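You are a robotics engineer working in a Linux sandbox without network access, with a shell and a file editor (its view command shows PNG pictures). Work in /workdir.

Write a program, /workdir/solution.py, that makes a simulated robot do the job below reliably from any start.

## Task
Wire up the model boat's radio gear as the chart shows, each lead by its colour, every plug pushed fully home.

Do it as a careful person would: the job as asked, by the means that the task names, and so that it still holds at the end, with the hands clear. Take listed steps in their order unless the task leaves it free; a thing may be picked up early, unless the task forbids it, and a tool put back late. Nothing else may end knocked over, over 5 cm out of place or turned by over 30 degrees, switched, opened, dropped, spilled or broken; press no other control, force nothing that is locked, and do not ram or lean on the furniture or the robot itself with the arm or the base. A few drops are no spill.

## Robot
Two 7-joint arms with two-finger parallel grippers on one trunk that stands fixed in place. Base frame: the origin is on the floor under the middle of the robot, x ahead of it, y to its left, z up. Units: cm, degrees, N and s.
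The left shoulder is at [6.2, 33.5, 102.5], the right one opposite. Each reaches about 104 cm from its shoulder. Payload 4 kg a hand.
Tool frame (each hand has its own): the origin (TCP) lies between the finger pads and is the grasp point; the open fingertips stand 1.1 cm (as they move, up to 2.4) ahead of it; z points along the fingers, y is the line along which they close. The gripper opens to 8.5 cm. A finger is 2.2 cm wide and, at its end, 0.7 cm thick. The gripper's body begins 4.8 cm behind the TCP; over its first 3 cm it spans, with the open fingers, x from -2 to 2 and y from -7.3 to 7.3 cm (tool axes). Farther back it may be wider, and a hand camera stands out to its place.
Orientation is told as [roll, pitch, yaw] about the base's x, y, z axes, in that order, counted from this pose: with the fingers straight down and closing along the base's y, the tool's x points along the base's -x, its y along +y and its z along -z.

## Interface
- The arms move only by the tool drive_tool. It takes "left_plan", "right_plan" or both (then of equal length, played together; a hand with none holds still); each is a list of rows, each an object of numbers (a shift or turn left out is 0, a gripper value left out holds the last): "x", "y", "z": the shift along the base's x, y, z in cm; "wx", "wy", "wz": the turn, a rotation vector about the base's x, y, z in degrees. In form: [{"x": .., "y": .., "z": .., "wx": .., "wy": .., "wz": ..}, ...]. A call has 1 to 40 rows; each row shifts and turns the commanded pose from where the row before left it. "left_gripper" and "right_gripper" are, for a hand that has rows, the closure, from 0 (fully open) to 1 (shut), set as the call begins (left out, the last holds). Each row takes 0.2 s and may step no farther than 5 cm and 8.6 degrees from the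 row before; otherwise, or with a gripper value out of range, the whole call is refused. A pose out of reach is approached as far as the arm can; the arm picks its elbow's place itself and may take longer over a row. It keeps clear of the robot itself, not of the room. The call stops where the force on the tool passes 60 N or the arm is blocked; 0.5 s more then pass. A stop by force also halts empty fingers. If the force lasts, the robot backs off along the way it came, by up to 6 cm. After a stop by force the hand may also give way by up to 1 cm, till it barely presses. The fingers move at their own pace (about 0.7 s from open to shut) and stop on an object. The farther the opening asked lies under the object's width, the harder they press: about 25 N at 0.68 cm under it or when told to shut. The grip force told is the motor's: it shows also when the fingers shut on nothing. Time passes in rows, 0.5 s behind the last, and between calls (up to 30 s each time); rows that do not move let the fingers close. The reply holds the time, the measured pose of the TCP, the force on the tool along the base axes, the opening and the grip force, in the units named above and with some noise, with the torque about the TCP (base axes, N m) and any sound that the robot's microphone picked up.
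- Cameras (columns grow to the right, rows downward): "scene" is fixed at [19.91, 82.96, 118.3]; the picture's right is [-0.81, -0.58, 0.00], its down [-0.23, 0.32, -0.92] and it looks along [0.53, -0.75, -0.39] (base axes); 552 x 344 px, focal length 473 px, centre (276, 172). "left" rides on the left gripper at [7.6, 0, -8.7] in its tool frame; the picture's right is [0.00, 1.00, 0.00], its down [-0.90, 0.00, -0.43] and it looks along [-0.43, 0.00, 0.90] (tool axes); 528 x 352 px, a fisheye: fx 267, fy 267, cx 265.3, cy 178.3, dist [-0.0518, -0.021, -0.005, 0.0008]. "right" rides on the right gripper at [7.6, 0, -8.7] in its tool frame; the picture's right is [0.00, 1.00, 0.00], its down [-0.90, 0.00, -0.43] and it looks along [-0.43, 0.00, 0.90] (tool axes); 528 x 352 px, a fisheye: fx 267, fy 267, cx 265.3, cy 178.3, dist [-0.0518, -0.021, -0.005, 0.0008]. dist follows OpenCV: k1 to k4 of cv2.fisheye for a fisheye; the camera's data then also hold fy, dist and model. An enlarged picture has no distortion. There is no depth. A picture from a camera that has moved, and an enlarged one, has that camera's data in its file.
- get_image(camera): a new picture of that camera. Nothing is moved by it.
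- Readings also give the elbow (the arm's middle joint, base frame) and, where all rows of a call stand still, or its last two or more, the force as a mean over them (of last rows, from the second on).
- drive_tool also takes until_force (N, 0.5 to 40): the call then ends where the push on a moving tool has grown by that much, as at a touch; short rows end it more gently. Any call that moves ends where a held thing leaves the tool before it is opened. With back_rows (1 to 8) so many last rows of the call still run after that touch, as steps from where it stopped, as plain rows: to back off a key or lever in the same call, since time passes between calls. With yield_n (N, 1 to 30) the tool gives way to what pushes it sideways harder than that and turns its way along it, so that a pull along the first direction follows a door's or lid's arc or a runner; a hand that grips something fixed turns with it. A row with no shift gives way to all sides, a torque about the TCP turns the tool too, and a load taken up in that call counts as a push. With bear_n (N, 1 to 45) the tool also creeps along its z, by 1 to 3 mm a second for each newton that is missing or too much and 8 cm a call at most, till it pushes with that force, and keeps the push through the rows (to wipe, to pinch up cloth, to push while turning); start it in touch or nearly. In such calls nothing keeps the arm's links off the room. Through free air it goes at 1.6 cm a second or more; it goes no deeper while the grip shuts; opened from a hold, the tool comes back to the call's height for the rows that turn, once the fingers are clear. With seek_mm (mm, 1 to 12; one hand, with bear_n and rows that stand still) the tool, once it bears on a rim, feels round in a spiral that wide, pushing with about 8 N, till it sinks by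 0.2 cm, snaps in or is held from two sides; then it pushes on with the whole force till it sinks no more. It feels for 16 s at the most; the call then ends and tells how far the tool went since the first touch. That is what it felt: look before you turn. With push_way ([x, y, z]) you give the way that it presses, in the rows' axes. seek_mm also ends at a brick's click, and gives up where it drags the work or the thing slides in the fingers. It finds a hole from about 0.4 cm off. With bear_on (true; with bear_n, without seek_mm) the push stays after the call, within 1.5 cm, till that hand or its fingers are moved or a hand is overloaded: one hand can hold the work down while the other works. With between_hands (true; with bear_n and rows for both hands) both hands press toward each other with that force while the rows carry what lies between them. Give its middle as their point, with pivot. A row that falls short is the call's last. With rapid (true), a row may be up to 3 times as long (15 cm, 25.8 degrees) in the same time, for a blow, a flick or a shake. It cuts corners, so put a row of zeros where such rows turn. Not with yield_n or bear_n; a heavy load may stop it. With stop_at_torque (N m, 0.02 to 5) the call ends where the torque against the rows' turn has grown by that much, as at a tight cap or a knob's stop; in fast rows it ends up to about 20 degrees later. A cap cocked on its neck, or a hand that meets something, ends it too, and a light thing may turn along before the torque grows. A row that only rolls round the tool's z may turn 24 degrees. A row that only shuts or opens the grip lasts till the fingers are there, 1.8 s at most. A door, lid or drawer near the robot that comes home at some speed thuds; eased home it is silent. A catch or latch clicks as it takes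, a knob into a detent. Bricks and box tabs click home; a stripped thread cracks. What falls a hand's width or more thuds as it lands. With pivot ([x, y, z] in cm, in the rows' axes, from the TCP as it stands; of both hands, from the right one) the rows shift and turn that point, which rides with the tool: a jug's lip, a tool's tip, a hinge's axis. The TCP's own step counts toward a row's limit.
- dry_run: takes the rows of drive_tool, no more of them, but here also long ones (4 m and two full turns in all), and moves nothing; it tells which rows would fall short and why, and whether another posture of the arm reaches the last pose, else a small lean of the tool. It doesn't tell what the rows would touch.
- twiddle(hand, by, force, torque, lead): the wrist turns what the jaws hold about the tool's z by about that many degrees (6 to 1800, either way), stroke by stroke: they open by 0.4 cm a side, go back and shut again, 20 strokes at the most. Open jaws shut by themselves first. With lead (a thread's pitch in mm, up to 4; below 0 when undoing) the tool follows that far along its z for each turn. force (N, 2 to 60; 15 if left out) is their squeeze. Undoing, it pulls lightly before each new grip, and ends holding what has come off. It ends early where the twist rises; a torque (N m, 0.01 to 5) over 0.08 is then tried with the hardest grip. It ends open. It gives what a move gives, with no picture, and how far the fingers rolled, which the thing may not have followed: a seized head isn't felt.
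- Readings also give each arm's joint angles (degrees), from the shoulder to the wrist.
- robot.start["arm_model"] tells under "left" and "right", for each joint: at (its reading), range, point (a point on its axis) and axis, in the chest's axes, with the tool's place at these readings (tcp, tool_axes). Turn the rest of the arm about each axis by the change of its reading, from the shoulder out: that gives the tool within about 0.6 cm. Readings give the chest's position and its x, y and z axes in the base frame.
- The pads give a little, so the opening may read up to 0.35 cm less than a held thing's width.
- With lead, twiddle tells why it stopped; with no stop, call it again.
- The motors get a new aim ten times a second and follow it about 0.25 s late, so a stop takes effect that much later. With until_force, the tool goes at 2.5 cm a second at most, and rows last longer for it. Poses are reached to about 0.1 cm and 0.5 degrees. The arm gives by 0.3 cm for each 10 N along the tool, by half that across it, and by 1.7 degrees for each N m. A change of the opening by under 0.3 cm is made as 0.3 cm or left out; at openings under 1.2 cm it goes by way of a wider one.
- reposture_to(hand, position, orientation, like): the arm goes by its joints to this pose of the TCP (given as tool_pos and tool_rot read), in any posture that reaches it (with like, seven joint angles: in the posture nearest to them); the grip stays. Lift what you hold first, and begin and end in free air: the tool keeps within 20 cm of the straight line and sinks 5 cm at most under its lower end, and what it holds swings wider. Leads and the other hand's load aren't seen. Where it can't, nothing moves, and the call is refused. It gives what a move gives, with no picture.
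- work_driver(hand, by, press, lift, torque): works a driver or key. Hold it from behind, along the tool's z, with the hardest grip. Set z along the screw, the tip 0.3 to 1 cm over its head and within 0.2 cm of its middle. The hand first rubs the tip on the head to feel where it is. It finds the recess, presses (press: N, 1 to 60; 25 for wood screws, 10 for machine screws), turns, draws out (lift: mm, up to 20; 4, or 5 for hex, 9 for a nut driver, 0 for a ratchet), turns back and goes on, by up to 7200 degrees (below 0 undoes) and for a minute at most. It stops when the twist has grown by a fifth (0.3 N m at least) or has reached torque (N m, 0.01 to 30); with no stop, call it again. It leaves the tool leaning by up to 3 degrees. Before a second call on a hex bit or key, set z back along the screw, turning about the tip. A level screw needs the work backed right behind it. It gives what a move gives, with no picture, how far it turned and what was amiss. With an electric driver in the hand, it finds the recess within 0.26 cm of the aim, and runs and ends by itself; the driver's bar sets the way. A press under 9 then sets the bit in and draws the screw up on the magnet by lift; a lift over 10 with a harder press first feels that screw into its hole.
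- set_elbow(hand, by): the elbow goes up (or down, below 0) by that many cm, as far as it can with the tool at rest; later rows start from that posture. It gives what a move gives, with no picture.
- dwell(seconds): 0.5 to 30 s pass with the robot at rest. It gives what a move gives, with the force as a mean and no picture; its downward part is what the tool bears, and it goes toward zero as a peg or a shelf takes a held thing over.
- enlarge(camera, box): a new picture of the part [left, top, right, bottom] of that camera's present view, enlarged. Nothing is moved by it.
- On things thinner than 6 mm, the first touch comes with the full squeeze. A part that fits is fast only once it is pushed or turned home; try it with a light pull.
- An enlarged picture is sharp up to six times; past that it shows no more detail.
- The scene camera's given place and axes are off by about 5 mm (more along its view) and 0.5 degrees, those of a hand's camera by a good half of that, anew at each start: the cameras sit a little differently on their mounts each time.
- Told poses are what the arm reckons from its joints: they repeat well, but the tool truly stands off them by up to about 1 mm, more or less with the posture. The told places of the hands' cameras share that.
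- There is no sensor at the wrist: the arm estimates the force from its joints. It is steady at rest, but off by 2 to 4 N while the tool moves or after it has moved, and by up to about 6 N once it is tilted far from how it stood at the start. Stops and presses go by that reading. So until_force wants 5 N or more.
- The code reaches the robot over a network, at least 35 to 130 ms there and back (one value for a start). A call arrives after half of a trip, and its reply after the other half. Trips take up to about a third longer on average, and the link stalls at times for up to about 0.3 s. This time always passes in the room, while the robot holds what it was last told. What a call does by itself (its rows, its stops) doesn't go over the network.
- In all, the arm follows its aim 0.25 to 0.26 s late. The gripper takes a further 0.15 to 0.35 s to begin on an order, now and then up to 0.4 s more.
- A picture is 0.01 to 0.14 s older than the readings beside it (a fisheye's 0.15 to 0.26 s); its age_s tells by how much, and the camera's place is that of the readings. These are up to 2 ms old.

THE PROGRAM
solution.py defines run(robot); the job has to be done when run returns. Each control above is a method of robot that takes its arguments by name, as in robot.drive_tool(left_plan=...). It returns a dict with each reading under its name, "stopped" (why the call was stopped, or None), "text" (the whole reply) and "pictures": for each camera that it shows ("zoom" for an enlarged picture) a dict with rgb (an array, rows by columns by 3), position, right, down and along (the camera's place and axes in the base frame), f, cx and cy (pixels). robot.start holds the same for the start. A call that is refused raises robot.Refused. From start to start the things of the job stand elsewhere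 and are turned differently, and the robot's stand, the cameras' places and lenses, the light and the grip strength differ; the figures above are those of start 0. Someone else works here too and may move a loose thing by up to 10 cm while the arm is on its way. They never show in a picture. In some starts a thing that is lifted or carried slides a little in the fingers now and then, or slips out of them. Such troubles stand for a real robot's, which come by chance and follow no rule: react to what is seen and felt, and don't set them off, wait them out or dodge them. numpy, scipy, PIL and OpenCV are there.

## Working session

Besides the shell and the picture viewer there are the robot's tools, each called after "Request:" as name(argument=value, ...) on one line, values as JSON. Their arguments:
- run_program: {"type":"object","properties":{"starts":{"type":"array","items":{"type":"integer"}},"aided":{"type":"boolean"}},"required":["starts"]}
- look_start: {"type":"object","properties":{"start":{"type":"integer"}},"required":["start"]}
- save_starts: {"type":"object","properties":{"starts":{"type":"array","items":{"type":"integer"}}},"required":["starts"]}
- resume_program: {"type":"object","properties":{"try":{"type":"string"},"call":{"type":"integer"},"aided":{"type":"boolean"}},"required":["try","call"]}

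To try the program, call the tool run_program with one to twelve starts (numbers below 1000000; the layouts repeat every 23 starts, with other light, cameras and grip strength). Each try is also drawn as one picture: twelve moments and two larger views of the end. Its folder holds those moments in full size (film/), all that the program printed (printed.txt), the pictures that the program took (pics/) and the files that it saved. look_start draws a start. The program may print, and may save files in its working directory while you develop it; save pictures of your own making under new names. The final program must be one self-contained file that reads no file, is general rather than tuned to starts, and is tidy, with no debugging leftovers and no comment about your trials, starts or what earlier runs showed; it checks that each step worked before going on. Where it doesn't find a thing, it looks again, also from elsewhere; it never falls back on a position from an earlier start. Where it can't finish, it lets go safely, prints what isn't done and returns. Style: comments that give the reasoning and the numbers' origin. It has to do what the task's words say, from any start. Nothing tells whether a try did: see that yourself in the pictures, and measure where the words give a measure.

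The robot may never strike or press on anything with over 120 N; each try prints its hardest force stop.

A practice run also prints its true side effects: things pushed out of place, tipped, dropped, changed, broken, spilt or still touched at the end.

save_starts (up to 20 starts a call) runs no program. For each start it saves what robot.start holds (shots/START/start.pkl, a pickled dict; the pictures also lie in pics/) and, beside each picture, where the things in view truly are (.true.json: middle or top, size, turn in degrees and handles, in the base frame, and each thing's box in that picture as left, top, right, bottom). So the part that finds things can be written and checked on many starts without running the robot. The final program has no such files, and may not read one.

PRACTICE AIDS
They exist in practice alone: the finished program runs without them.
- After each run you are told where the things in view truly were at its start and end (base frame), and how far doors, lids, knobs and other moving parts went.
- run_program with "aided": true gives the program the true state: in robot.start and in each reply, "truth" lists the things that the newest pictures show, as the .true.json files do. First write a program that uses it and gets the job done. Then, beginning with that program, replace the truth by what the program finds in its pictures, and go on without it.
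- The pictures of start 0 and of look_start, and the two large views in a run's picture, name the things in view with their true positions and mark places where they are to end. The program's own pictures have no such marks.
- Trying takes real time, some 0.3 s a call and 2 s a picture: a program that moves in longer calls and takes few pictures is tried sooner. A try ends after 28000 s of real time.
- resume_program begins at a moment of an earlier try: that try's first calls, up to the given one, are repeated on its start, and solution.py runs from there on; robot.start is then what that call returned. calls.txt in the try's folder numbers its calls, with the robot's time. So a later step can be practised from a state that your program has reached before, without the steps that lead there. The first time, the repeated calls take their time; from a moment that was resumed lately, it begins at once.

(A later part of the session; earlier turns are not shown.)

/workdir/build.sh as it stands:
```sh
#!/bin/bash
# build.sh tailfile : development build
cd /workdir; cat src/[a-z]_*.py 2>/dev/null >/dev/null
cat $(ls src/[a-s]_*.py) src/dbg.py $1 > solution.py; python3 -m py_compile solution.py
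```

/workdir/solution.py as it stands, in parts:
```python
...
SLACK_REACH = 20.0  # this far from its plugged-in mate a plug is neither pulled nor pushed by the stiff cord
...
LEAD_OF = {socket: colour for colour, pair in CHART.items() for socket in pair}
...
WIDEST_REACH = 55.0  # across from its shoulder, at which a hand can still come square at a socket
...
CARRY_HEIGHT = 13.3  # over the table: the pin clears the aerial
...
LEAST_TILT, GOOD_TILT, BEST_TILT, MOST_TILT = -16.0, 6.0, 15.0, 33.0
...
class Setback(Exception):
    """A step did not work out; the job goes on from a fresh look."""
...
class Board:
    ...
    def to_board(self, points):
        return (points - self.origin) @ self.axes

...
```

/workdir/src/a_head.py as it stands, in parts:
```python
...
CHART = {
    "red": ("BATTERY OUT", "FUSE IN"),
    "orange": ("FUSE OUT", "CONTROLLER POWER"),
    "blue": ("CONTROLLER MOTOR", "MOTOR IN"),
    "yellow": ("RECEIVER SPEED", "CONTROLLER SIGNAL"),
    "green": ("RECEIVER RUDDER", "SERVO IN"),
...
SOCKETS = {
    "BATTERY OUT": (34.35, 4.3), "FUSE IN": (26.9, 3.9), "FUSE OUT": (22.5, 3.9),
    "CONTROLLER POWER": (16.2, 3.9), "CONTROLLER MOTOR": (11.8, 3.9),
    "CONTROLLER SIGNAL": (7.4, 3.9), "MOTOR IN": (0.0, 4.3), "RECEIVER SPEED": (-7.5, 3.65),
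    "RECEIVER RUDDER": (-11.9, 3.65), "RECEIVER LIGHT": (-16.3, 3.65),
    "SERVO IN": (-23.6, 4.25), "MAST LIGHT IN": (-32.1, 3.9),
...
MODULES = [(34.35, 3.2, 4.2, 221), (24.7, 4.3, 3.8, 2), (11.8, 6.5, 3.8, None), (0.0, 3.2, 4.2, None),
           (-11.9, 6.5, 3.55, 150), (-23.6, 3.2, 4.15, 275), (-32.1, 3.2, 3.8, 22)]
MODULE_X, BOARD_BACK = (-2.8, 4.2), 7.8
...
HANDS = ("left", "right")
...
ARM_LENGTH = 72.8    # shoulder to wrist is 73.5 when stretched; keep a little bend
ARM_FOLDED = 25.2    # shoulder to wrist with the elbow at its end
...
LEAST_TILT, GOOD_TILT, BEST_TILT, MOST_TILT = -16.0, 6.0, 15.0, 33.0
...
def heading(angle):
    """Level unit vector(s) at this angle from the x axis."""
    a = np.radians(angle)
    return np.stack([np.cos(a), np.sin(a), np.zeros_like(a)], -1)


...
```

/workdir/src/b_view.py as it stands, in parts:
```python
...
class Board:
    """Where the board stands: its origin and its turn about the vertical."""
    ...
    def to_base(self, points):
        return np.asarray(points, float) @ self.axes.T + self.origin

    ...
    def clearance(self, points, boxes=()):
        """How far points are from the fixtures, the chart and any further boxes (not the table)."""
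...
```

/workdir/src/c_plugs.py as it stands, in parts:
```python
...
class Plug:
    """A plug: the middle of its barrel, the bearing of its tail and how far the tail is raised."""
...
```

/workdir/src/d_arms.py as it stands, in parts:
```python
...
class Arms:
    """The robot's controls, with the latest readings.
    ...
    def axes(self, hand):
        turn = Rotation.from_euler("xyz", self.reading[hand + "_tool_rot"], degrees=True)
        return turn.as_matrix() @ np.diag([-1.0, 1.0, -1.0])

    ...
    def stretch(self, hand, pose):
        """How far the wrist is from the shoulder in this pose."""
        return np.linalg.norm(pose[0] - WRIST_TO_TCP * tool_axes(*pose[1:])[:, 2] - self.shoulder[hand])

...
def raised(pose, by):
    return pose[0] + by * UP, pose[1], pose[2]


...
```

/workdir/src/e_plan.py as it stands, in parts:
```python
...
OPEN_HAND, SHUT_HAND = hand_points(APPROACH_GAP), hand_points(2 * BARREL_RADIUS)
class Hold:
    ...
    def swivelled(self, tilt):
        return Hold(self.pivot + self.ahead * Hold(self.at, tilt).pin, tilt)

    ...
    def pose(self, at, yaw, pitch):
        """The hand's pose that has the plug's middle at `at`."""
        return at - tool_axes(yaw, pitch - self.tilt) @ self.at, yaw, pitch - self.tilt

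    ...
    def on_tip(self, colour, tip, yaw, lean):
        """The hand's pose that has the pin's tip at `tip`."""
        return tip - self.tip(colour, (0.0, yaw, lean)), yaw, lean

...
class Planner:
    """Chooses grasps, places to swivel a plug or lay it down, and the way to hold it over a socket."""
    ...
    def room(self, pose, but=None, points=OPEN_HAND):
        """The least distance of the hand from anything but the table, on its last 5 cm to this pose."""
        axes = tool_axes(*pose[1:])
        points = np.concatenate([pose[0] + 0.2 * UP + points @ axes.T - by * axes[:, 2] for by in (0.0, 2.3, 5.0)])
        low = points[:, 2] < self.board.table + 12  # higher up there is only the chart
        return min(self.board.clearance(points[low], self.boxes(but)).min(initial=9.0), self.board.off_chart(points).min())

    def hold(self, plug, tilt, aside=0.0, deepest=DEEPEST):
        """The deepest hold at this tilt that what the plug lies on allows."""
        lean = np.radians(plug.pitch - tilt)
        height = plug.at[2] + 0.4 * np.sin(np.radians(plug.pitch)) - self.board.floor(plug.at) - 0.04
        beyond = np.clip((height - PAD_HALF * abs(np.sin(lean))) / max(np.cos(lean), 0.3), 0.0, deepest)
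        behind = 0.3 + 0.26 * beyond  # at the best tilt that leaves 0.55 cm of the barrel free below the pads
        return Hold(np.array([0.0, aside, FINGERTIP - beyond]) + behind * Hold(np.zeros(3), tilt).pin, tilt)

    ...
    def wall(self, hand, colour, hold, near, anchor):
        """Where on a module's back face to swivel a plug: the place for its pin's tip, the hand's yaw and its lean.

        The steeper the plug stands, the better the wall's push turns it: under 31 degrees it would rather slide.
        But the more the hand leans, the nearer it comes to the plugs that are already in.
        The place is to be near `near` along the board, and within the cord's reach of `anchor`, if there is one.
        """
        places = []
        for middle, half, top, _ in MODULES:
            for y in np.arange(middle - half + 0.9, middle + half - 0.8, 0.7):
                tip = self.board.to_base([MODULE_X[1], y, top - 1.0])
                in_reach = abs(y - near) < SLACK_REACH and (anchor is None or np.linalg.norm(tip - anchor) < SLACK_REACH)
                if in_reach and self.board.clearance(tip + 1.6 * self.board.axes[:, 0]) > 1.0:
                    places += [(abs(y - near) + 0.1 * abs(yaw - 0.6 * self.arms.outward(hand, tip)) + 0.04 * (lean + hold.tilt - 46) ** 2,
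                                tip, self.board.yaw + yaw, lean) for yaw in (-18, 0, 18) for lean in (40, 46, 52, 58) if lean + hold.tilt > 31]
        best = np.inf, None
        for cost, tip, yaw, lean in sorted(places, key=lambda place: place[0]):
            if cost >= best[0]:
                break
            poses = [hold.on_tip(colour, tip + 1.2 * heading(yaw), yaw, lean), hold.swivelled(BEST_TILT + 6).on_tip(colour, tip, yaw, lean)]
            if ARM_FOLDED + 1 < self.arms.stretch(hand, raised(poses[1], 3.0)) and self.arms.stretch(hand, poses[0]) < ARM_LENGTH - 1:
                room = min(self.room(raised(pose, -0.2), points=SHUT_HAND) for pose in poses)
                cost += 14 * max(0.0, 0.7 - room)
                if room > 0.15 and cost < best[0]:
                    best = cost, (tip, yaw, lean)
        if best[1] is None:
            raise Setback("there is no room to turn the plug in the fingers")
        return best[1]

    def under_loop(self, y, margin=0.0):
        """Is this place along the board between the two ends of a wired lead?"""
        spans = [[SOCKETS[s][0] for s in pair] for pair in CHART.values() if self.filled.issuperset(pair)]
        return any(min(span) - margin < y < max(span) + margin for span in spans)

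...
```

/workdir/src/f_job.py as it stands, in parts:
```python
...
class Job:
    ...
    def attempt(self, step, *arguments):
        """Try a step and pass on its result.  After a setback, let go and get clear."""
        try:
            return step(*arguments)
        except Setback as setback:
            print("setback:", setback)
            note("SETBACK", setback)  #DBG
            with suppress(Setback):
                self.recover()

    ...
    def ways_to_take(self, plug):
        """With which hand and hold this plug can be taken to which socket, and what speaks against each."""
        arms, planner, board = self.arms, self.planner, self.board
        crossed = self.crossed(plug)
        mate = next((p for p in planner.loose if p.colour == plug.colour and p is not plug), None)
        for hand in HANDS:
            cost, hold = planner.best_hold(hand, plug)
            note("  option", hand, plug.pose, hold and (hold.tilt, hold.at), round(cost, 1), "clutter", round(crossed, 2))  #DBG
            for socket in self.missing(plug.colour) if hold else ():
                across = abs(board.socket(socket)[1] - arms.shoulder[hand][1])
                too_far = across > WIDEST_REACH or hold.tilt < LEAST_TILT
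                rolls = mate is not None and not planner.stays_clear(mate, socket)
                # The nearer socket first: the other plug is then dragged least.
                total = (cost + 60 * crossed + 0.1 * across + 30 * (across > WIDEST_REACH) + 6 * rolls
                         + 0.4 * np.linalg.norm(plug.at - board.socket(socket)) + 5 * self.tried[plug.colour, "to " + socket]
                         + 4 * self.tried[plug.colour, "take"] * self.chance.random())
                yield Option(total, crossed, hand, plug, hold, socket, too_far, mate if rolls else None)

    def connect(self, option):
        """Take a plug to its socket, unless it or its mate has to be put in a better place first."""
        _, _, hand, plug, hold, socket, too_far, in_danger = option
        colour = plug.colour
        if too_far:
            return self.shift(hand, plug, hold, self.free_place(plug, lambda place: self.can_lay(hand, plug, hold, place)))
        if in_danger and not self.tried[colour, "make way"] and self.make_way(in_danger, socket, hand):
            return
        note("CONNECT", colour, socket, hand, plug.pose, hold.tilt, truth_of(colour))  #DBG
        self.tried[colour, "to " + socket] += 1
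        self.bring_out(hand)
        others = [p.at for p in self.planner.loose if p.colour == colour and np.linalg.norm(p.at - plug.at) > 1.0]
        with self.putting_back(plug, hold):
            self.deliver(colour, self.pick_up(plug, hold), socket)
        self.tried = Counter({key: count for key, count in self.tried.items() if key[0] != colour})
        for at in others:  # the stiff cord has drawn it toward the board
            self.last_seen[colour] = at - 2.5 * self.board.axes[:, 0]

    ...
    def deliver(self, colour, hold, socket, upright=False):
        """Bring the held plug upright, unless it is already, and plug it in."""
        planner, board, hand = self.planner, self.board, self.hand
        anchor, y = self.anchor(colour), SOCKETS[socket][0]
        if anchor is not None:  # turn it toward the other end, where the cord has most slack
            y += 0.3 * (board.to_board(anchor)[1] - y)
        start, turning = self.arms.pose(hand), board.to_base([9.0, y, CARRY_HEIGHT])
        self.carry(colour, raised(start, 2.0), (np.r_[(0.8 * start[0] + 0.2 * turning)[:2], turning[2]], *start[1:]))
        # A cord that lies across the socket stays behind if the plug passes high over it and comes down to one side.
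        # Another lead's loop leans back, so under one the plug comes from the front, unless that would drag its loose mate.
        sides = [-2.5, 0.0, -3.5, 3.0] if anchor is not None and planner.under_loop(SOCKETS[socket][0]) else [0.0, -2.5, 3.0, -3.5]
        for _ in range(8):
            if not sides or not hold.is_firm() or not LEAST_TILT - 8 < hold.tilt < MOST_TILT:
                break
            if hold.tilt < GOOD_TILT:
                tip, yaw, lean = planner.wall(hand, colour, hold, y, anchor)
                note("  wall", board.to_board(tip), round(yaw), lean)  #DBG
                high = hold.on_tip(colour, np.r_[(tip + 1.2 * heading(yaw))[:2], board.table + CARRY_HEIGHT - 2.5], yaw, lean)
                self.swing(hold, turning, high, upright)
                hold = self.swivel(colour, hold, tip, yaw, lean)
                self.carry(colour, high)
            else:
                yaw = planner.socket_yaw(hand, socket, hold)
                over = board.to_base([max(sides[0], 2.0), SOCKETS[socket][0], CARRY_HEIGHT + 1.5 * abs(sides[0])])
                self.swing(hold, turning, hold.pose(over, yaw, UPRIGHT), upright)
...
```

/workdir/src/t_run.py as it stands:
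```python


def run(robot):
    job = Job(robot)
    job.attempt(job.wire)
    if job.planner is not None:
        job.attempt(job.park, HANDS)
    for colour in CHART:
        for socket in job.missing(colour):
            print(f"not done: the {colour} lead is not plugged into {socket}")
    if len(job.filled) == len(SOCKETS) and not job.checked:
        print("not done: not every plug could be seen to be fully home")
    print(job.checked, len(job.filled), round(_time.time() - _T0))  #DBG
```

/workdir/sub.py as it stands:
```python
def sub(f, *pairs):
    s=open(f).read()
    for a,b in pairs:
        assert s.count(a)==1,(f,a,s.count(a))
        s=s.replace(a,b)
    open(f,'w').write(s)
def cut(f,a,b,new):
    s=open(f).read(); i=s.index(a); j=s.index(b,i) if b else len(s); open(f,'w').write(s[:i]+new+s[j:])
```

```bash
cd /workdir && cat off.py; cat > v/walls.py <<'EOF'
import sys,glob,pickle,numpy as np; sys.path.insert(0,'.')
src=''.join(open(f).read() for f in sorted(glob.glob('src/[a-s]_*.py')))
exec(src); note=lambda *a:None
A=Arms.__new__(Arms); A.shoulder={'left':np.array([6.2,33.5,102.5]),'right':np.array([6.2,-33.5,102.5])}
board=Board([60.8,0.9,74,0])
for colour in ('white','green','yellow','blue','orange','red'):
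  filled=set(SOCKETS)-set(CHART[colour]); P=Planner(A,board,filled)
  for hand in HANDS:
    for tilt in (-17,-12,-8,-4,3):
        pl=Plug(colour,[77,0,74.65,0,0]); hold=P.hold(pl,tilt); ok=[]
        for middle,half,top,_ in MODULES:
            for y in np.arange(middle-half+0.9,middle+half-0.8,0.7):
                if abs(y-A.shoulder[hand][1])>56 or min(abs(y-SOCKETS[s][0]) for s in CHART[colour])>32: continue
                tip=board.to_base([MODULE_X[1],y,top-1.0])
                if board.clearance(tip+1.6*board.axes[:,0])<=1: continue
                best=-9
                for yaw in (-18,0,18):
                  for lean in (40,46,52,58):
                    if lean+hold.tilt<=31: continue
                    poses=[hold.on_tip(colour,tip+1.2*heading(yaw),yaw,lean),hold.swivelled(BEST_TILT+6).on_tip(colour,tip,yaw,lean)]
                    if ARM_FOLDED+1<A.stretch(hand,raised(poses[1],3.0)) and A.stretch(hand,poses[0])<ARM_LENGTH-1:
                        best=max(best,min(P.room(raised(p,-0.2),points=SHUT_HAND) for p in poses))
                    if best>0.15: break
                  if best>0.15: break
                if best>0.15: ok.append(round(y))
        print(colour,hand,tilt,sorted(set(ok)))
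EOF
time python3 v/walls.py
```

```text
import sys,glob,pickle,time,json,numpy as np,pv
exec(''.join(open(f).read() for f in sorted(glob.glob('src/[a-e]_*.py'))))
np.set_printoptions(precision=2,suppress=True,linewidth=200)
def note(*a): print(*a)
def keep(*a): pass
def cal(run): return pickle.load(open(glob.glob(f'runs/{run}/k*_cal.pkl')[0],'rb'))
def view(run,n,hand):
    c=cal(run); v=View(pv.pic(run,n),c['mounts'][hand]); v.gain=c['gains'][hand]; return v
def kept(run,name): return [(int(f.split('/')[-1][1:].split('_')[0]),pickle.load(open(f,'rb'))) for f in sorted(glob.glob(f'runs/{run}/k*_{name}.pkl'))]
def draw(v,plug,im=None,col=(0,255,0)):
    im=v.rgb[:,:,::-1].copy() if im is None else im
    u=plug.pin; s=unit(np.cross(u,plug.at-v.at)); m=np.cross(u,s); L=PIN_LENGTH[plug.colour in POWER_LEADS]
    a=np.linspace(0,2*np.pi,24)[:,None]
    for t,r in ((1.3,.63),(-1.3,.6),(-2.3,.25),(1.3+L-.03,0.1)):
        for p in v.project(plug.at+t*u+r*(np.cos(a)*s+np.sin(a)*m)): cv2.circle(im,(int(p[0]),int(p[1])),1,col,-1)
    return im
white left -17 []
white left -12 []
white left -8 [-11, -10, -9, -8, -7, -6, 6, 7, 8, 9, 10, 11, 12, 13, 14, 15]
white left -4 [-11, -10, -9, -8, -7, -6, 6, 7, 8, 9, 10, 11, 12, 13, 14, 15]
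white left 3 [-11, -10, -9, -8, -7, -6, 6, 7, 8, 9, 10, 11, 12, 13, 14, 15]
white right -17 []
white right -12 []
white right -8 [-11, -10, -9, -8, -7, -6, 6, 7, 8, 9, 10, 11, 12, 13, 14, 15]
white right -4 [-11, -10, -9, -8, -7, -6, 6, 7, 8, 9, 10, 11, 12, 13, 14, 15]
white right 3 [-11, -10, -9, -8, -7, -6, 6, 7, 8, 9, 10, 11, 12, 13, 14, 15]
green left -17 []
green left -12 [-11, -10, -9]
green left -8 [-11, -10, -9, -8, -7, -6, 6, 7, 8, 9, 10, 11, 12, 13, 14, 15, 16, 17]
green left -4 [-11, -10, -9, -8, -7, -6, 6, 7, 8, 9, 10, 11, 12, 13, 14, 15, 16, 17]
green left 3 [-12, -11, -10, -9, -8, -7, -6, 6, 7, 8, 9, 10, 11, 12, 13, 14, 15, 16, 17]
green right -17 []
green right -12 [-11, -10, -9]
green right -8 [-11, -10, -9, -8, -7, -6, 6, 7, 8, 9, 10, 11, 12, 13, 14, 15, 16, 17]
green right -4 [-11, -10, -9, -8, -7, -6, 6, 7, 8, 9, 10, 11, 12, 13, 14, 15, 16, 17]
green right 3 [-12, -11, -10, -9, -8, -7, -6, 6, 7, 8, 9, 10, 11, 12, 13, 14, 15, 16, 17]
yellow left -17 [-7, -6, 6, 7]
yellow left -12 [-9, -8, -7, -6, 6, 7, 8, 9, 10, 33, 36]
yellow left -8 [-11, -10, -9, -8, -7, -6, 6, 7, 8, 9, 10, 11, 12, 13, 14, 15, 16, 17, 21, 22, 23, 24, 25, 26, 27, 28, 32, 33, 34, 35, 36]
yellow left -4 [-11, -10, -9, -8, -7, -6, 6, 7, 8, 9, 10, 11, 12, 13, 14, 15, 16, 17, 21, 22, 23, 24, 25, 26, 27, 28, 32, 33, 34, 35, 36]
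yellow left 3 [-11, -10, -9, -8, -7, -6, 6, 7, 8, 9, 10, 11, 12, 13, 14, 15, 16, 17, 21, 22, 23, 24, 25, 26, 27, 28, 32, 33, 34, 35, 36]
yellow right -17 [-7, -6, 6, 7]
yellow right -12 [-9, -8, -7, -6, 6, 7, 8, 9, 10]
yellow right -8 [-11, -10, -9, -8, -7, -6, 6, 7, 8, 9, 10, 11, 12, 13, 14, 15, 16, 17, 21, 22]
yellow right -4 [-11, -10, -9, -8, -7, -6, 6, 7, 8, 9, 10, 11, 12, 13, 14, 15, 16, 17, 21, 22]
yellow right 3 [-11, -10, -9, -8, -7, -6, 6, 7, 8, 9, 10, 11, 12, 13, 14, 15, 16, 17, 21, 22]
blue left -17 []
blue left -12 []
blue left -8 [-11, -10, -9, -8, -7, -6, 6, 7, 8, 9, 10, 11, 12, 13, 14, 15, 16, 17, 21, 22, 23, 24, 25, 26, 27, 28, 32, 33, 34, 35, 36]
blue left -4 [-11, -10, -9, -8, -7, -6, 6, 7, 8, 9, 10, 11, 12, 13, 14, 15, 16, 17, 21, 22, 23, 24, 25, 26, 27, 28, 32, 33, 34, 35, 36]
blue left 3 [-11, -10, -9, -8, -7, -6, 6, 7, 8, 9, 10, 11, 12, 13, 14, 15, 16, 17, 21, 22, 23, 24, 25, 26, 27, 28, 32, 33, 34, 35, 36]
blue right -17 []
blue right -12 []
blue right -8 [-11, -10, -9, -8, -7, -6, 6, 7, 8, 9, 10, 11, 12, 13, 14, 15, 16, 17, 21, 22]
blue right -4 [-11, -10, -9, -8, -7, -6, 6, 7, 8, 9, 10, 11, 12, 13, 14, 15, 16, 17, 21, 22]
blue right 3 [-11, -10, -9, -8, -7, -6, 6, 7, 8, 9, 10, 11, 12, 13, 14, 15, 16, 17, 21, 22]
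orange left -17 [17, 21]
orange left -12 [15, 16, 17, 21, 22, 23]
orange left -8 [-11, -10, -9, -8, -7, -6, 6, 7, 8, 9, 10, 11, 12, 13, 14, 15, 16, 17, 21, 22, 23, 24, 25, 26, 27, 28, 32, 33, 34, 35, 36]
orange left -4 [-11, -10, -9, -8, -7, -6, 6, 7, 8, 9, 10, 11, 12, 13, 14, 15, 16, 17, 21, 22, 23, 24, 25, 26, 27, 28, 32, 33, 34, 35, 36]
orange left 3 [-11, -10, -9, -8, -7, -6, 6, 7, 8, 9, 10, 11, 12, 13, 14, 15, 16, 17, 21, 22, 23, 24, 25, 26, 27, 28, 32, 33, 34, 35, 36]
orange right -17 [17, 21]
orange right -12 [15, 16, 17, 21]
orange right -8 [-11, -10, -9, -8, -7, -6, 6, 7, 8, 9, 10, 11, 12, 13, 14, 15, 16, 17, 21, 22]
orange right -4 [-11, -10, -9, -8, -7, -6, 6, 7, 8, 9, 10, 11, 12, 13, 14, 15, 16, 17, 21, 22]
orange right 3 [-11, -10, -9, -8, -7, -6, 6, 7, 8, 9, 10, 11, 12, 13, 14, 15, 16, 17, 21, 22]
red left -17 [32, 33, 34, 35, 36]
red left -12 [26, 27, 28, 32, 33, 34, 35, 36]
red left -8 [6, 7, 8, 9, 10, 11, 12, 13, 14, 15, 16, 17, 21, 22, 23, 24, 25, 26, 27, 28, 32, 33, 34, 35, 36]
red left -4 [6, 7, 8, 9, 10, 11, 12, 13, 14, 15, 16, 17, 21, 22, 23, 24, 25, 26, 27, 28, 32, 33, 34, 35, 36]
red left 3 [6, 7, 8, 9, 10, 11, 12, 13, 14, 15, 16, 17, 21, 22, 23, 24, 25, 26, 27, 28, 32, 33, 34, 35, 36]
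red right -17 []
red right -12 []
red right -8 [6, 7, 8, 9, 10, 11, 12, 13, 14, 15, 16, 17, 21, 22]
red right -4 [6, 7, 8, 9, 10, 11, 12, 13, 14, 15, 16, 17, 21, 22]
red right 3 [6, 7, 8, 9, 10, 11, 12, 13, 14, 15, 16, 17, 21, 22]
real	0m41.207s
user	0m39.641s
sys	0m0.237s
```

```bash
cd /workdir && python3 - <<'EOF'
from sub import *
sub('src/e_plan.py',
('''        The place is to be near `near` along the board, and within the cord's reach of `anchor`, if there is one.
''','''        The place is to be near `near` along the board, and within the cord's reach of `anchor`, if there is one.
        Returns None if there is no such place.
'''),
('in_reach = abs(y - near) < SLACK_REACH and','in_reach = abs(y - near) < SLACK_REACH + 3 and'),
('''        if best[1] is None:
            raise Setback("there is no room to turn the plug in the fingers")
        return best[1]
''','''        return best[1]
'''))
sub('src/f_job.py',
('''                too_far = across > WIDEST_REACH or hold.tilt < LEAST_TILT
''','''                # A grasp may come out 2 degrees worse than planned.
                cramped = LEAST_TILT <= hold.tilt < GOOD_TILT and not self.wall(hand, socket, hold.swivelled(hold.tilt - 2))
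                too_far = across > WIDEST_REACH or hold.tilt < LEAST_TILT or cramped
'''),
('30 * (across > WIDEST_REACH) + 6 * rolls','30 * (across > WIDEST_REACH) + 12 * cramped + 6 * rolls'),
('''    def connect(self, option):''','''    def turning_place(self, socket):
        """Where along the board a plug for this socket is turned upright: toward its mate, where the cord has most slack."""
        anchor, y = self.anchor(LEAD_OF[socket]), SOCKETS[socket][0]
        return y if anchor is None else y + 0.3 * (self.board.to_board(anchor)[1] - y)

    def wall(self, hand, socket, hold):
        colour = LEAD_OF[socket]
        return self.planner.wall(hand, colour, hold, self.turning_place(socket), self.anchor(colour))

    def connect(self, option):'''),
('''        anchor, y = self.anchor(colour), SOCKETS[socket][0]
        if anchor is not None:  # turn it toward the other end, where the cord has most slack
            y += 0.3 * (board.to_board(anchor)[1] - y)
        start, turning = self.arms.pose(hand), board.to_base([9.0, y, CARRY_HEIGHT])
''','''        start, turning = self.arms.pose(hand), board.to_base([9.0, self.turning_place(socket), CARRY_HEIGHT])
'''),
('''        sides = [-2.5, 0.0, -3.5, 3.0] if anchor is not None and planner.under_loop(SOCKETS[socket][0]) else [0.0, -2.5, 3.0, -3.5]
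''','''        from_front = planner.under_loop(SOCKETS[socket][0]) and self.anchor(colour) is not None
        sides = [-2.5, 0.0, -3.5, 3.0] if from_front else [0.0, -2.5, 3.0, -3.5]
'''),
('''                tip, yaw, lean = planner.wall(hand, colour, hold, y, anchor)
''','''                wall = self.wall(hand, socket, hold)
                if wall is None:
                    raise Setback(f"there is no room to turn the {colour} plug in the fingers")
                tip, yaw, lean = wall
'''),
('''        except Setback as setback:
            print("setback:", setback)''','''        except Setback as setback:
            print("setback:", setback)'''),
)
EOF
./build.sh src/t_run.py && python3 -c "import ast;ast.parse(open('solution.py').read())"
```

```text
(no output)
```

Request:
run_program(starts=[73,70,64,72,47,50,53,49,65,66,67,57])

```text
start 73: the program ran to its end; ended at 1440 s after 790 calls; force stops 0; side effects: none; picture: runs/031_start73/film.png
truly, at the start (base frame, cm): red lead middle [86.4, 25.2, 74.2]; red plug middle [78.3, 25.3, 74.6], turned -86.0 degrees; red plug middle [78.7, 19.8, 74.6], turned -86.0 degrees; orange lead middle [81.0, 35.9, 74.2]; orange plug middle [74.7, 42.8, 74.6], turned -120.0 degrees; orange plug middle [71.9, 37.9, 74.6], turned -120.0 degrees; blue lead middle [86.3, 13.5, 74.2]; blue plug middle [78.3, 16.0, 74.6], turned -97.0 degrees; blue plug middle [77.7, 10.6, 74.6], turned -97.0 degrees; yellow lead middle [80.7, -15.2, 74.2]; yellow plug middle [72.5, -10.3, 74.6], turned -104.0 degrees; yellow plug middle [71.1, -15.6, 74.6], turned -105.0 degrees; green lead middle [90.6, -21.5, 74.2]; green plug middle [81.1, -22.5, 74.6], turned -67.0 degrees; green plug middle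 [83.3, -27.6, 74.6], turned -67.0 degrees; white lead middle [81.1, -0.2, 74.2]
truly, at the end (base frame, cm): red lead middle [62.4, 40.2, 82.0]; red plug middle [60.8, 32.8, 79.1], turned -104.0 degrees; red plug middle [60.8, 40.2, 79.5], turned -48.0 degrees; orange lead middle [63.5, 21.8, 82.1]; orange plug middle [60.8, 22.2, 79.1], turned -137.0 degrees; orange plug middle [60.8, 28.4, 79.1], turned -81.0 degrees; blue lead middle [65.5, 11.0, 82.0]; blue plug middle [60.8, 17.8, 79.1], turned -138.0 degrees; blue plug middle [60.8, 6.0, 79.5], turned -108.0 degrees; yellow lead middle [65.1, 6.7, 81.5]; yellow plug middle [60.8, 13.4, 78.9], turned 176.0 degrees; yellow plug middle [60.8, -1.4, 78.7], turned -81.0 degrees; green lead middle [65.7, -12.1, 80.9]; green plug middle [60.8, -5.8, 78.7], turned -122.0 degrees; green plug middle [60.8, -17.6, 79.3], turned -88.0 degrees; white lead middle [65.1, -18.1, 82.9]
True 12 1366

start 70: the program ran to its end; ended at 1732 s after 905 calls; force stops 0; side effects: none; picture: runs/031_start70/film.png
truly, at the start (base frame, cm): red lead middle [86.1, 18.4, 74.2]; red plug middle [79.5, 20.8, 74.6], turned -118.0 degrees; red plug middle [76.9, 15.9, 74.6], turned -118.0 degrees; orange lead middle [82.5, 40.0, 74.2]; orange plug middle [73.3, 38.0, 74.6], turned -61.0 degrees; orange plug middle [76.0, 33.2, 74.6], turned -61.0 degrees; blue lead middle [81.5, 7.2, 74.2]; blue plug middle [73.0, 11.1, 74.6], turned -98.0 degrees; blue plug middle [72.2, 5.7, 74.6], turned -98.0 degrees; yellow lead middle [88.0, -17.6, 74.2]; yellow plug middle [82.0, -13.2, 74.6], turned -115.0 degrees; yellow plug middle [79.6, -18.2, 74.6], turned -115.0 degrees; green lead middle [81.4, -29.1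, 74.2]; green plug middle [72.3, -32.0, 74.6], turned -55.0 degrees; green plug middle [75.4, -36.6, 74.6], turned -55.0 degrees; white lead middle [86.9, -2.9, 74.2]
truly, at the end (base frame, cm): red lead middle [59.7, 34.8, 80.9]; red plug middle [60.8, 35.2, 79.5], turned 65.0 degrees; red plug middle [60.8, 27.8, 79.1], turned -84.0 degrees; orange lead middle [59.1, 16.5, 81.2]; orange plug middle [60.8, 23.4, 79.1], turned -68.0 degrees; orange plug middle [60.8, 17.2, 79.1], turned -16.0 degrees; blue lead middle [64.9, 5.8, 80.7]; blue plug middle [60.8, 12.8, 79.1], turned -96.0 degrees; blue plug middle [60.8, 1.0, 79.5], turned 42.0 degrees; yellow lead middle [60.1, 2.7, 83.0]; yellow plug middle [60.8, 8.4, 78.9], turned 132.0 degrees; yellow plug middle [60.8, -6.4, 78.7], turned -87.0 degrees; green lead middle [63.8, -14.7, 80.1]; green plug middle [60.8, -22.6, 79.3], turned -90.0 degrees; green plug middle [60.8, -10.8, 78.7], turned -20.0 degrees; white lead middle [60.7, -25.4, 81.6]
setback: the red plug does not go into BATTERY OUT
setback: the orange plug does not go into CONTROLLER POWER
True 12 1580

start 64: the program ran to its end; ended at 1527 s after 853 calls; force stops 0; side effects: none; picture: runs/031_start64/film.png
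truly, at the start (base frame, cm): red lead middle [81.4, 25.8, 74.3]; red plug middle [75.7, 33.0, 74.6], turned -125.0 degrees; red plug middle [72.3, 28.7, 74.7], turned -123.0 degrees; orange lead middle [80.5, 40.8, 74.2]; orange plug middle [72.3, 45.2, 74.6], turned -101.0 degrees; orange plug middle [71.2, 39.8, 74.6], turned -101.0 degrees; blue lead middle [80.5, 23.2, 74.3]; blue plug middle [71.0, 22.3, 74.7], turned -67.0 degrees; blue plug middle [73.4, 17.4, 74.7], turned -70.0 degrees; yellow lead middle [81.7, -9.1, 74.2]; yellow plug middle [72.2, -8.4, 74.6], turned -78.0 degrees; yellow plug middle [73.4, -13.8, 74.6], turned -78.0 degrees; green lead middle [90.5, -18.6, 74.2]; green plug middle [81.2, -16.3, 74.6], turned -87.0 degrees; green plug middle [81.4, -21.8, 74.6], turned -87.0 degrees; white lead middle [82.0, 5.3, 74.2]
truly, at the end (base frame, cm): red lead middle [64.9, 42.7, 81.7]; red plug middle [60.8, 37.8, 79.1], turned 50.0 degrees; red plug middle [60.8, 45.2, 79.5], turned -137.0 degrees; orange lead middle [63.8, 26.9, 82.1]; orange plug middle [60.8, 27.2, 79.1], turned -131.0 degrees; orange plug middle [60.8, 33.4, 79.1], turned -104.0 degrees; blue lead middle [65.3, 19.4, 84.3]; blue plug middle [60.8, 22.8, 79.1], turned -81.0 degrees; blue plug middle [60.8, 11.0, 79.5], turned -67.0 degrees; yellow lead middle [59.2, 13.4, 80.2]; yellow plug middle [60.8, 3.6, 78.7], turned -66.0 degrees; yellow plug middle [60.8, 18.4, 78.9], turned -13.0 degrees; green lead middle [64.0, -4.2, 80.9]; green plug middle [60.8, -12.6, 79.3], turned -83.0 degrees; green plug middle [60.8, -0.8, 78.7], turned -30.0 degrees; white lead middle [62.9, -11.0, 80.6]
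True 12 1442

start 72: the program ran to its end; ended at 1192 s after 674 calls; force stops 0; side effects: none; picture: runs/031_start72/film.png
truly, at the start (base frame, cm): red lead middle [87.3, 19.4, 74.3]; red plug middle [79.0, 20.9, 74.6], turned -81.0 degrees; red plug middle [79.8, 15.4, 74.6], turned -81.0 degrees; orange lead middle [86.4, 29.2, 74.2]; orange plug middle [80.8, 36.7, 74.6], turned -126.0 degrees; orange plug middle [77.6, 32.2, 74.6], turned -126.0 degrees; blue lead middle [82.3, 5.8, 74.2]; blue plug middle [74.5, 11.0, 74.6], turned -106.0 degrees; blue plug middle [72.9, 5.6, 74.6], turned -106.0 degrees; yellow lead middle [82.2, -12.4, 74.2]; yellow plug middle [72.7, -13.9, 74.6], turned -64.0 degrees; yellow plug middle [75.2, -18.9, 74.6], turned -64.0 degrees; green lead middle [81.4, -25.1, 74.2]; green plug middle [72.0, -23.5, 74.6], turned -83.0 degrees; green plug middle [72.7, -29.0, 74.6], turned -83.0 degrees; white lead middle [81.3, -2.8, 74.2]
truly, at the end (base frame, cm): red lead middle [62.9, 34.1, 83.1]; red plug middle [60.8, 27.8, 79.1], turned -73.0 degrees; red plug middle [60.8, 35.2, 79.5], turned -81.0 degrees; orange lead middle [63.9, 17.1, 81.8]; orange plug middle [60.8, 17.2, 79.1], turned -145.0 degrees; orange plug middle [60.9, 23.4, 79.1], turned -83.0 degrees; blue lead middle [65.4, 8.0, 80.9]; blue plug middle [60.8, 12.8, 79.1], turned -92.0 degrees; blue plug middle [60.8, 1.0, 79.5], turned -57.0 degrees; yellow lead middle [64.0, 2.7, 80.8]; yellow plug middle [60.8, -6.4, 78.7], turned -83.0 degrees; yellow plug middle [60.8, 8.4, 78.9], turned -18.0 degrees; green lead middle [64.0, -14.8, 80.3]; green plug middle [60.8, -22.6, 79.3], turned -89.0 degrees; green plug middle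 [60.8, -10.8, 78.7], turned -22.0 degrees; white lead middle [65.0, -23.0, 83.1]
True 12 1141

start 47: the program ran to its end; ended at 1643 s after 898 calls; force stops 0; side effects: none; picture: runs/031_start47/film.png
truly, at the start (base frame, cm): red lead middle [86.1, 18.4, 74.2]; red plug middle [79.5, 20.8, 74.6], turned -118.0 degrees; red plug middle [76.9, 15.9, 74.6], turned -118.0 degrees; orange lead middle [82.5, 40.0, 74.2]; orange plug middle [73.3, 38.0, 74.6], turned -61.0 degrees; orange plug middle [76.0, 33.2, 74.6], turned -61.0 degrees; blue lead middle [81.5, 7.2, 74.2]; blue plug middle [73.0, 11.1, 74.6], turned -98.0 degrees; blue plug middle [72.2, 5.7, 74.6], turned -98.0 degrees; yellow lead middle [88.0, -17.6, 74.2]; yellow plug middle [82.0, -13.2, 74.6], turned -115.0 degrees; yellow plug middle [79.6, -18.2, 74.6], turned -115.0 degrees; green lead middle [81.4, -29.1, 74.2]; green plug middle [72.3, -32.0, 74.6], turned -55.0 degrees; green plug middle [75.4, -36.6, 74.6], turned -55.0 degrees; white lead middle [86.9, -2.9, 74.2]
truly, at the end (base frame, cm): red lead middle [63.0, 33.5, 81.6]; red plug middle [60.8, 35.2, 79.5], turned 114.0 degrees; red plug middle [60.8, 27.8, 79.1], turned -81.0 degrees; orange lead middle [57.5, 17.3, 82.6]; orange plug middle [60.8, 23.4, 79.1], turned -69.0 degrees; orange plug middle [60.8, 17.2, 79.1], turned 9.0 degrees; blue lead middle [64.7, 5.7, 80.3]; blue plug middle [60.8, 12.8, 79.1], turned -97.0 degrees; blue plug middle [60.8, 1.0, 79.5], turned -153.0 degrees; yellow lead middle [62.5, -1.3, 81.4]; yellow plug middle [60.8, -6.4, 78.7], turned 106.0 degrees; yellow plug middle [60.8, 8.4, 78.9], turned -75.0 degrees; green lead middle [63.8, -14.7, 80.4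]; green plug middle [60.8, -22.6, 79.3], turned -89.0 degrees; green plug middle [60.8, -10.8, 78.7], turned -22.0 degrees; white lead middle [61.9, -25.5, 80.3]
setback: the blue plug does not go into MOTOR IN
setback: the yellow plug slipped out
True 12 1571

start 50: the program ran to its end; ended at 1624 s after 901 calls; force stops 0; side effects: none; picture: runs/031_start50/film.png
truly, at the start (base frame, cm): red lead middle [86.4, 25.2, 74.2]; red plug middle [78.3, 25.3, 74.6], turned -86.0 degrees; red plug middle [78.7, 19.8, 74.6], turned -86.0 degrees; orange lead middle [81.0, 35.9, 74.2]; orange plug middle [74.7, 42.8, 74.6], turned -120.0 degrees; orange plug middle [71.9, 37.9, 74.6], turned -120.0 degrees; blue lead middle [86.3, 13.5, 74.2]; blue plug middle [78.3, 16.0, 74.6], turned -97.0 degrees; blue plug middle [77.7, 10.6, 74.6], turned -97.0 degrees; yellow lead middle [80.7, -15.2, 74.2]; yellow plug middle [72.5, -10.3, 74.6], turned -104.0 degrees; yellow plug middle [71.1, -15.6, 74.6], turned -105.0 degrees; green lead middle [90.6, -21.5, 74.2]; green plug middle [81.1, -22.5, 74.6], turned -67.0 degrees; green plug middle [83.3, -27.6, 74.6], turned -67.0 degrees; white lead middle [81.1, -0.2, 74.2]
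truly, at the end (base frame, cm): red lead middle [62.3, 40.2, 82.0]; red plug middle [60.8, 32.8, 79.1], turned -104.0 degrees; red plug middle [60.8, 40.2, 79.5], turned -50.0 degrees; orange lead middle [63.8, 22.1, 81.9]; orange plug middle [60.8, 22.2, 79.1], turned -137.0 degrees; orange plug middle [60.8, 28.4, 79.1], turned -77.0 degrees; blue lead middle [65.2, 10.8, 81.7]; blue plug middle [60.8, 17.8, 79.1], turned -113.0 degrees; blue plug middle [60.8, 6.0, 79.5], turned -117.0 degrees; yellow lead middle [64.0, 7.6, 80.8]; yellow plug middle [60.8, -1.4, 78.7], turned -78.0 degrees; yellow plug middle [60.8, 13.4, 78.9], turned -2.0 degrees; green lead middle [64.5, -11.4, 79.9]; green plug middle [60.8, -5.8, 78.7], turned 160.0 degrees; green plug middle [60.8, -17.6, 79.3], turned -83.0 degrees; white lead middle [64.5, -18.9, 82.1]
setback: there is no free place for the white plug
setback: there is no free place for the white plug
setback: the fingers did not close on the cord
True 12 1530

start 53: the program ran to its end; ended at 1304 s after 764 calls; force stops 0; side effects: none; picture: runs/031_start53/film.png
truly, at the start (base frame, cm): red lead middle [86.1, 31.3, 74.2]; red plug middle [77.7, 31.1, 74.6], turned -56.0 degrees; red plug middle [80.8, 26.5, 74.6], turned -56.0 degrees; orange lead middle [82.6, 44.2, 74.2]; orange plug middle [73.3, 43.2, 74.6], turned -66.0 degrees; orange plug middle [75.5, 38.1, 74.6], turned -66.0 degrees; blue lead middle [85.4, 17.7, 74.2]; blue plug middle [77.9, 19.4, 74.6], turned -102.0 degrees; blue plug middle [76.8, 14.0, 74.6], turned -102.0 degrees; yellow lead middle [80.3, -15.0, 74.2]; yellow plug middle [73.7, -8.1, 74.6], turned -119.0 degrees; yellow plug middle [71.0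, -12.9, 74.6], turned -119.0 degrees; green lead middle [79.9, -29.5, 74.2]; green plug middle [74.4, -21.8, 74.6], turned -128.0 degrees; green plug middle [71.0, -26.2, 74.6], turned -128.0 degrees; white lead middle [87.0, 3.9, 74.2]
truly, at the end (base frame, cm): red lead middle [62.1, 43.5, 82.7]; red plug middle [60.8, 37.8, 79.1], turned -110.0 degrees; red plug middle [60.8, 45.2, 79.5], turned -45.0 degrees; orange lead middle [64.3, 27.8, 84.5]; orange plug middle [60.8, 27.2, 79.1], turned -87.0 degrees; orange plug middle [60.8, 33.4, 79.1], turned -11.0 degrees; blue lead middle [64.6, 19.8, 81.9]; blue plug middle [60.8, 22.8, 79.1], turned -80.0 degrees; blue plug middle [60.8, 11.0, 79.5], turned -59.0 degrees; yellow lead middle [64.2, 12.3, 81.3]; yellow plug middle [60.8, 3.6, 78.7], turned -67.0 degrees; yellow plug middle [60.8, 18.4, 78.9], turned -36.0 degrees; green lead middle [65.9, -7.1, 82.2]; green plug middle [60.8, -0.8, 78.7], turned -135.0 degrees; green plug middle [60.8, -12.6, 79.3], turned -78.0 degrees; white lead middle [62.5, -14.9, 81.8]
True 12 1248

start 49: the program ran to its end; ended at 1357 s after 758 calls; force stops 0; side effects: none; picture: runs/031_start49/film.png
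truly, at the start (base frame, cm): red lead middle [87.3, 19.4, 74.3]; red plug middle [79.0, 20.9, 74.6], turned -81.0 degrees; red plug middle [79.8, 15.4, 74.6], turned -81.0 degrees; orange lead middle [86.4, 29.2, 74.2]; orange plug middle [80.8, 36.7, 74.6], turned -126.0 degrees; orange plug middle [77.5, 32.2, 74.6], turned -126.0 degrees; blue lead middle [82.3, 5.8, 74.2]; blue plug middle [74.5, 11.0, 74.6], turned -106.0 degrees; blue plug middle [72.9, 5.7, 74.6], turned -106.0 degrees; yellow lead middle [82.2, -12.3, 74.2]; yellow plug middle [72.7, -13.9, 74.6], turned -64.0 degrees; yellow plug middle [75.2, -18.9, 74.6], turned -64.0 degrees; green lead middle [81.5, -25.1, 74.2]; green plug middle [72.0, -23.5, 74.6], turned -83.0 degrees; green plug middle [72.7, -29.0, 74.6], turned -83.0 degrees; white lead middle [81.3, -2.7, 74.2]
truly, at the end (base frame, cm): red lead middle [63.0, 34.1, 83.1]; red plug middle [60.8, 27.8, 79.1], turned -69.0 degrees; red plug middle [60.8, 35.2, 79.5], turned -83.0 degrees; orange lead middle [63.4, 16.7, 81.7]; orange plug middle [60.8, 17.2, 79.1], turned -144.0 degrees; orange plug middle [60.8, 23.4, 79.1], turned -74.0 degrees; blue lead middle [65.0, 6.2, 80.6]; blue plug middle [60.8, 12.8, 79.1], turned -94.0 degrees; blue plug middle [60.8, 1.0, 79.5], turned 62.0 degrees; yellow lead middle [62.5, 3.3, 81.2]; yellow plug middle [60.8, -6.4, 78.7], turned -70.0 degrees; yellow plug middle [60.8, 8.4, 78.9], turned -16.0 degrees; green lead middle [64.4, -14.2, 83.4]; green plug middle [60.8, -22.6, 79.3], turned -85.0 degrees; green plug middle [60.8, -10.8, 78.7], turned -25.0 degrees; white lead middle [65.0, -23.0, 82.8]
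True 12 1286

start 65: the program ran to its end; ended at 1749 s after 911 calls; force stops 0; side effects: none; picture: runs/031_start65/film.png
truly, at the start (base frame, cm): red lead middle [81.9, 22.7, 74.4]; red plug middle [72.6, 22.4, 74.6], turned -71.0 degrees; red plug middle [74.2, 17.2, 74.6], turned -73.0 degrees; orange lead middle [80.5, 27.3, 74.2]; orange plug middle [75.4, 34.9, 74.6], turned -127.0 degrees; orange plug middle [71.6, 30.8, 74.6], turned -128.0 degrees; blue lead middle [82.3, 5.2, 74.2]; blue plug middle [74.8, 10.8, 74.6], turned -109.0 degrees; blue plug middle [72.9, 5.6, 74.6], turned -110.0 degrees; yellow lead middle [84.1, -20.3, 74.2]; yellow plug middle [76.1, -15.0, 74.6], turned -107.0 degrees; yellow plug middle [74.5, -20.3, 74.6], turned -107.0 degrees; green lead middle [92.9, -28.0, 74.2]; green plug middle [83.5, -26.1, 74.6], turned -60.0 degrees; green plug middle [86.3, -30.9, 74.6], turned -60.0 degrees; white lead middle [85.3, -3.7, 74.2]
truly, at the end (base frame, cm): red lead middle [63.9, 34.4, 81.7]; red plug middle [60.8, 27.8, 79.1], turned -73.0 degrees; red plug middle [60.8, 35.2, 79.5], turned -53.0 degrees; orange lead middle [63.6, 16.8, 82.9]; orange plug middle [60.8, 17.2, 79.1], turned -143.0 degrees; orange plug middle [60.8, 23.4, 79.1], turned -89.0 degrees; blue lead middle [65.5, 7.6, 80.6]; blue plug middle [60.8, 12.8, 79.1], turned -91.0 degrees; blue plug middle [60.8, 1.0, 79.5], turned -60.0 degrees; yellow lead middle [63.0, 3.4, 81.5]; yellow plug middle [60.8, -6.4, 78.7], turned -84.0 degrees; yellow plug middle [60.8, 8.4, 78.9], turned -15.0 degrees; green lead middle [57.5, -16.0, 80.4]; green plug middle [60.8, -10.8, 78.7], turned 150.0 degrees; green plug middle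 [60.8, -22.6, 79.3], turned -99.0 degrees; white lead middle [64.7, -23.4, 81.2]
True 12 1602

start 66: the program ran to its end; ended at 1310 s after 744 calls; force stops 0; side effects: none; picture: runs/031_start66/film.png
truly, at the start (base frame, cm): red lead middle [84.6, 21.0, 74.2]; red plug middle [75.6, 23.4, 74.6], turned -88.0 degrees; red plug middle [75.8, 17.9, 74.6], turned -88.0 degrees; orange lead middle [88.7, 35.9, 74.2]; orange plug middle [79.3, 35.5, 74.6], turned -70.0 degrees; orange plug middle [81.2, 30.3, 74.6], turned -71.0 degrees; blue lead middle [80.9, 8.1, 74.2]; blue plug middle [71.6, 9.2, 74.6], turned -80.0 degrees; blue plug middle [72.6, 3.8, 74.6], turned -80.0 degrees; yellow lead middle [80.9, -10.3, 74.2]; yellow plug middle [71.9, -13.6, 74.6], turned -53.0 degrees; yellow plug middle [75.3, -18.0, 74.6], turned -53.0 degrees; green lead middle [86.4, -31.8, 74.2]; green plug middle [76.8, -31.7, 74.6], turned -74.0 degrees; green plug middle [78.4, -37.0, 74.6], turned -74.0 degrees; white lead middle [86.7, -3.9, 74.8]
truly, at the end (base frame, cm): red lead middle [63.9, 34.6, 81.8]; red plug middle [60.8, 27.8, 79.1], turned -72.0 degrees; red plug middle [60.8, 35.2, 79.5], turned -63.0 degrees; orange lead middle [58.0, 16.8, 82.1]; orange plug middle [60.8, 23.4, 79.1], turned -70.0 degrees; orange plug middle [60.8, 17.2, 79.1], turned 45.0 degrees; blue lead middle [65.6, 7.5, 80.8]; blue plug middle [60.8, 12.8, 79.1], turned -98.0 degrees; blue plug middle [60.8, 1.0, 79.5], turned -43.0 degrees; yellow lead middle [62.6, 3.5, 81.5]; yellow plug middle [60.8, -6.4, 78.7], turned -80.0 degrees; yellow plug middle [60.8, 8.4, 78.9], turned -16.0 degrees; green lead middle [64.0, -14.8, 80.4];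 green plug middle [60.8, -22.6, 79.3], turned -84.0 degrees; green plug middle [60.8, -10.8, 78.7], turned -22.0 degrees; white lead middle [64.9, -22.7, 83.0]
True 12 1330

start 67: the program ran to its end; ended at 1341 s after 744 calls; force stops 0; side effects: none; picture: runs/031_start67/film.png
truly, at the start (base frame, cm): red lead middle [81.5, 32.7, 74.2]; red plug middle [72.2, 32.3, 74.6], turned -70.0 degrees; red plug middle [74.0, 27.0, 74.6], turned -71.0 degrees; orange lead middle [85.4, 38.9, 74.3]; orange plug middle [77.3, 43.6, 74.6], turned -103.0 degrees; orange plug middle [76.1, 38.2, 74.7], turned -104.0 degrees; blue lead middle [81.6, 20.0, 74.2]; blue plug middle [72.3, 20.8, 74.6], turned -78.0 degrees; blue plug middle [73.4, 15.4, 74.6], turned -78.0 degrees; yellow lead middle [86.5, -15.6, 74.2]; yellow plug middle [78.6, -10.3, 74.6], turned -108.0 degrees; yellow plug middle [76.9, -15.5, 74.6], turned -106.0 degrees; green lead middle [87.4, -22.6, 74.4]; green plug middle [77.8, -22.6, 74.6], turned -74.0 degrees; green plug middle [79.4, -27.9, 74.6], turned -73.0 degrees; white lead middle [83.9, 8.7, 74.2]
truly, at the end (base frame, cm): red lead middle [64.6, 38.3, 81.5]; red plug middle [60.8, 32.8, 79.1], turned -99.0 degrees; red plug middle [60.8, 40.2, 79.5], turned -54.0 degrees; orange lead middle [64.0, 22.3, 81.8]; orange plug middle [60.8, 22.2, 79.1], turned -137.0 degrees; orange plug middle [60.8, 28.4, 79.1], turned -74.0 degrees; blue lead middle [65.8, 13.0, 83.0]; blue plug middle [60.8, 17.8, 79.1], turned -88.0 degrees; blue plug middle [60.8, 6.0, 79.5], turned -66.0 degrees; yellow lead middle [57.3, 9.2, 80.6]; yellow plug middle [60.8, 13.4, 78.9], turned 144.0 degrees; yellow plug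 middle [60.8, -1.4, 78.7], turned -84.0 degrees; green lead middle [64.1, -9.9, 80.3]; green plug middle [60.8, -17.6, 79.3], turned -73.0 degrees; green plug middle [60.8, -5.8, 78.7], turned -17.0 degrees; white lead middle [57.4, -20.7, 81.4]
True 12 1278

start 57: the program ran to its end; ended at 1744 s after 949 calls; force stops 0; side effects: none; picture: runs/031_start57/film.png
truly, at the start (base frame, cm): red lead middle [87.8, 6.3, 75.7]; red plug middle [80.9, 12.6, 74.6], turned -108.0 degrees; red plug middle [79.2, 7.2, 74.6], turned -108.0 degrees; orange lead middle [76.7, 35.9, 74.2]; orange plug middle [67.7, 33.3, 74.6], turned -57.0 degrees; orange plug middle [70.8, 28.6, 74.6], turned -57.0 degrees; blue lead middle [81.7, 12.5, 74.2]; blue plug middle [72.8, 15.7, 74.6], turned -93.0 degrees; blue plug middle [72.6, 10.1, 74.6], turned -93.0 degrees; yellow lead middle [85.7, -31.1, 74.2]; yellow plug middle [76.7, -27.6, 74.6], turned -96.0 degrees; yellow plug middle [76.6, -33.1, 74.6], turned -94.0 degrees; green lead middle [83.6, -42.5, 74.2]; green plug middle [75.4, -37.6, 74.6], turned -105.0 degrees; green plug middle [74.0, -42.9, 74.6], turned -105.0 degrees; white lead middle [84.9, -17.2, 74.2]
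truly, at the end (base frame, cm): red lead middle [64.0, 22.0, 79.8]; red plug middle [60.9, 25.2, 79.6], turned 71.0 degrees; red plug middle [60.8, 17.8, 79.1], turned -12.0 degrees; orange lead middle [64.9, 11.8, 80.9]; orange plug middle [60.8, 13.4, 79.1], turned 156.0 degrees; orange plug middle [60.8, 7.2, 79.1], turned -112.0 degrees; blue lead middle [57.6, -5.3, 80.4]; blue plug middle [60.8, 2.8, 79.1], turned -115.0 degrees; blue plug middle [60.8, -9.0, 79.5], turned 5.0 degrees; yellow lead middle [61.8, -6.2, 80.9]; yellow plug middle [60.8, -16.4, 78.7], turned -77.0 degrees; yellow plug middle [60.8, -1.6, 78.9], turned -24.0 degrees; green lead middle [65.0, -27.6, 82.0]; green plug middle [60.8, -32.6, 79.3], turned -116.0 degrees; green plug middle [60.8, -20.8, 78.7], turned -104.0 degrees; white lead middle [64.1, -32.7, 84.1]
setback: the red plug does not go into FUSE IN
setback: another cord is caught with the orange plug
setback: another cord is caught with the orange plug
True 12 1559
```

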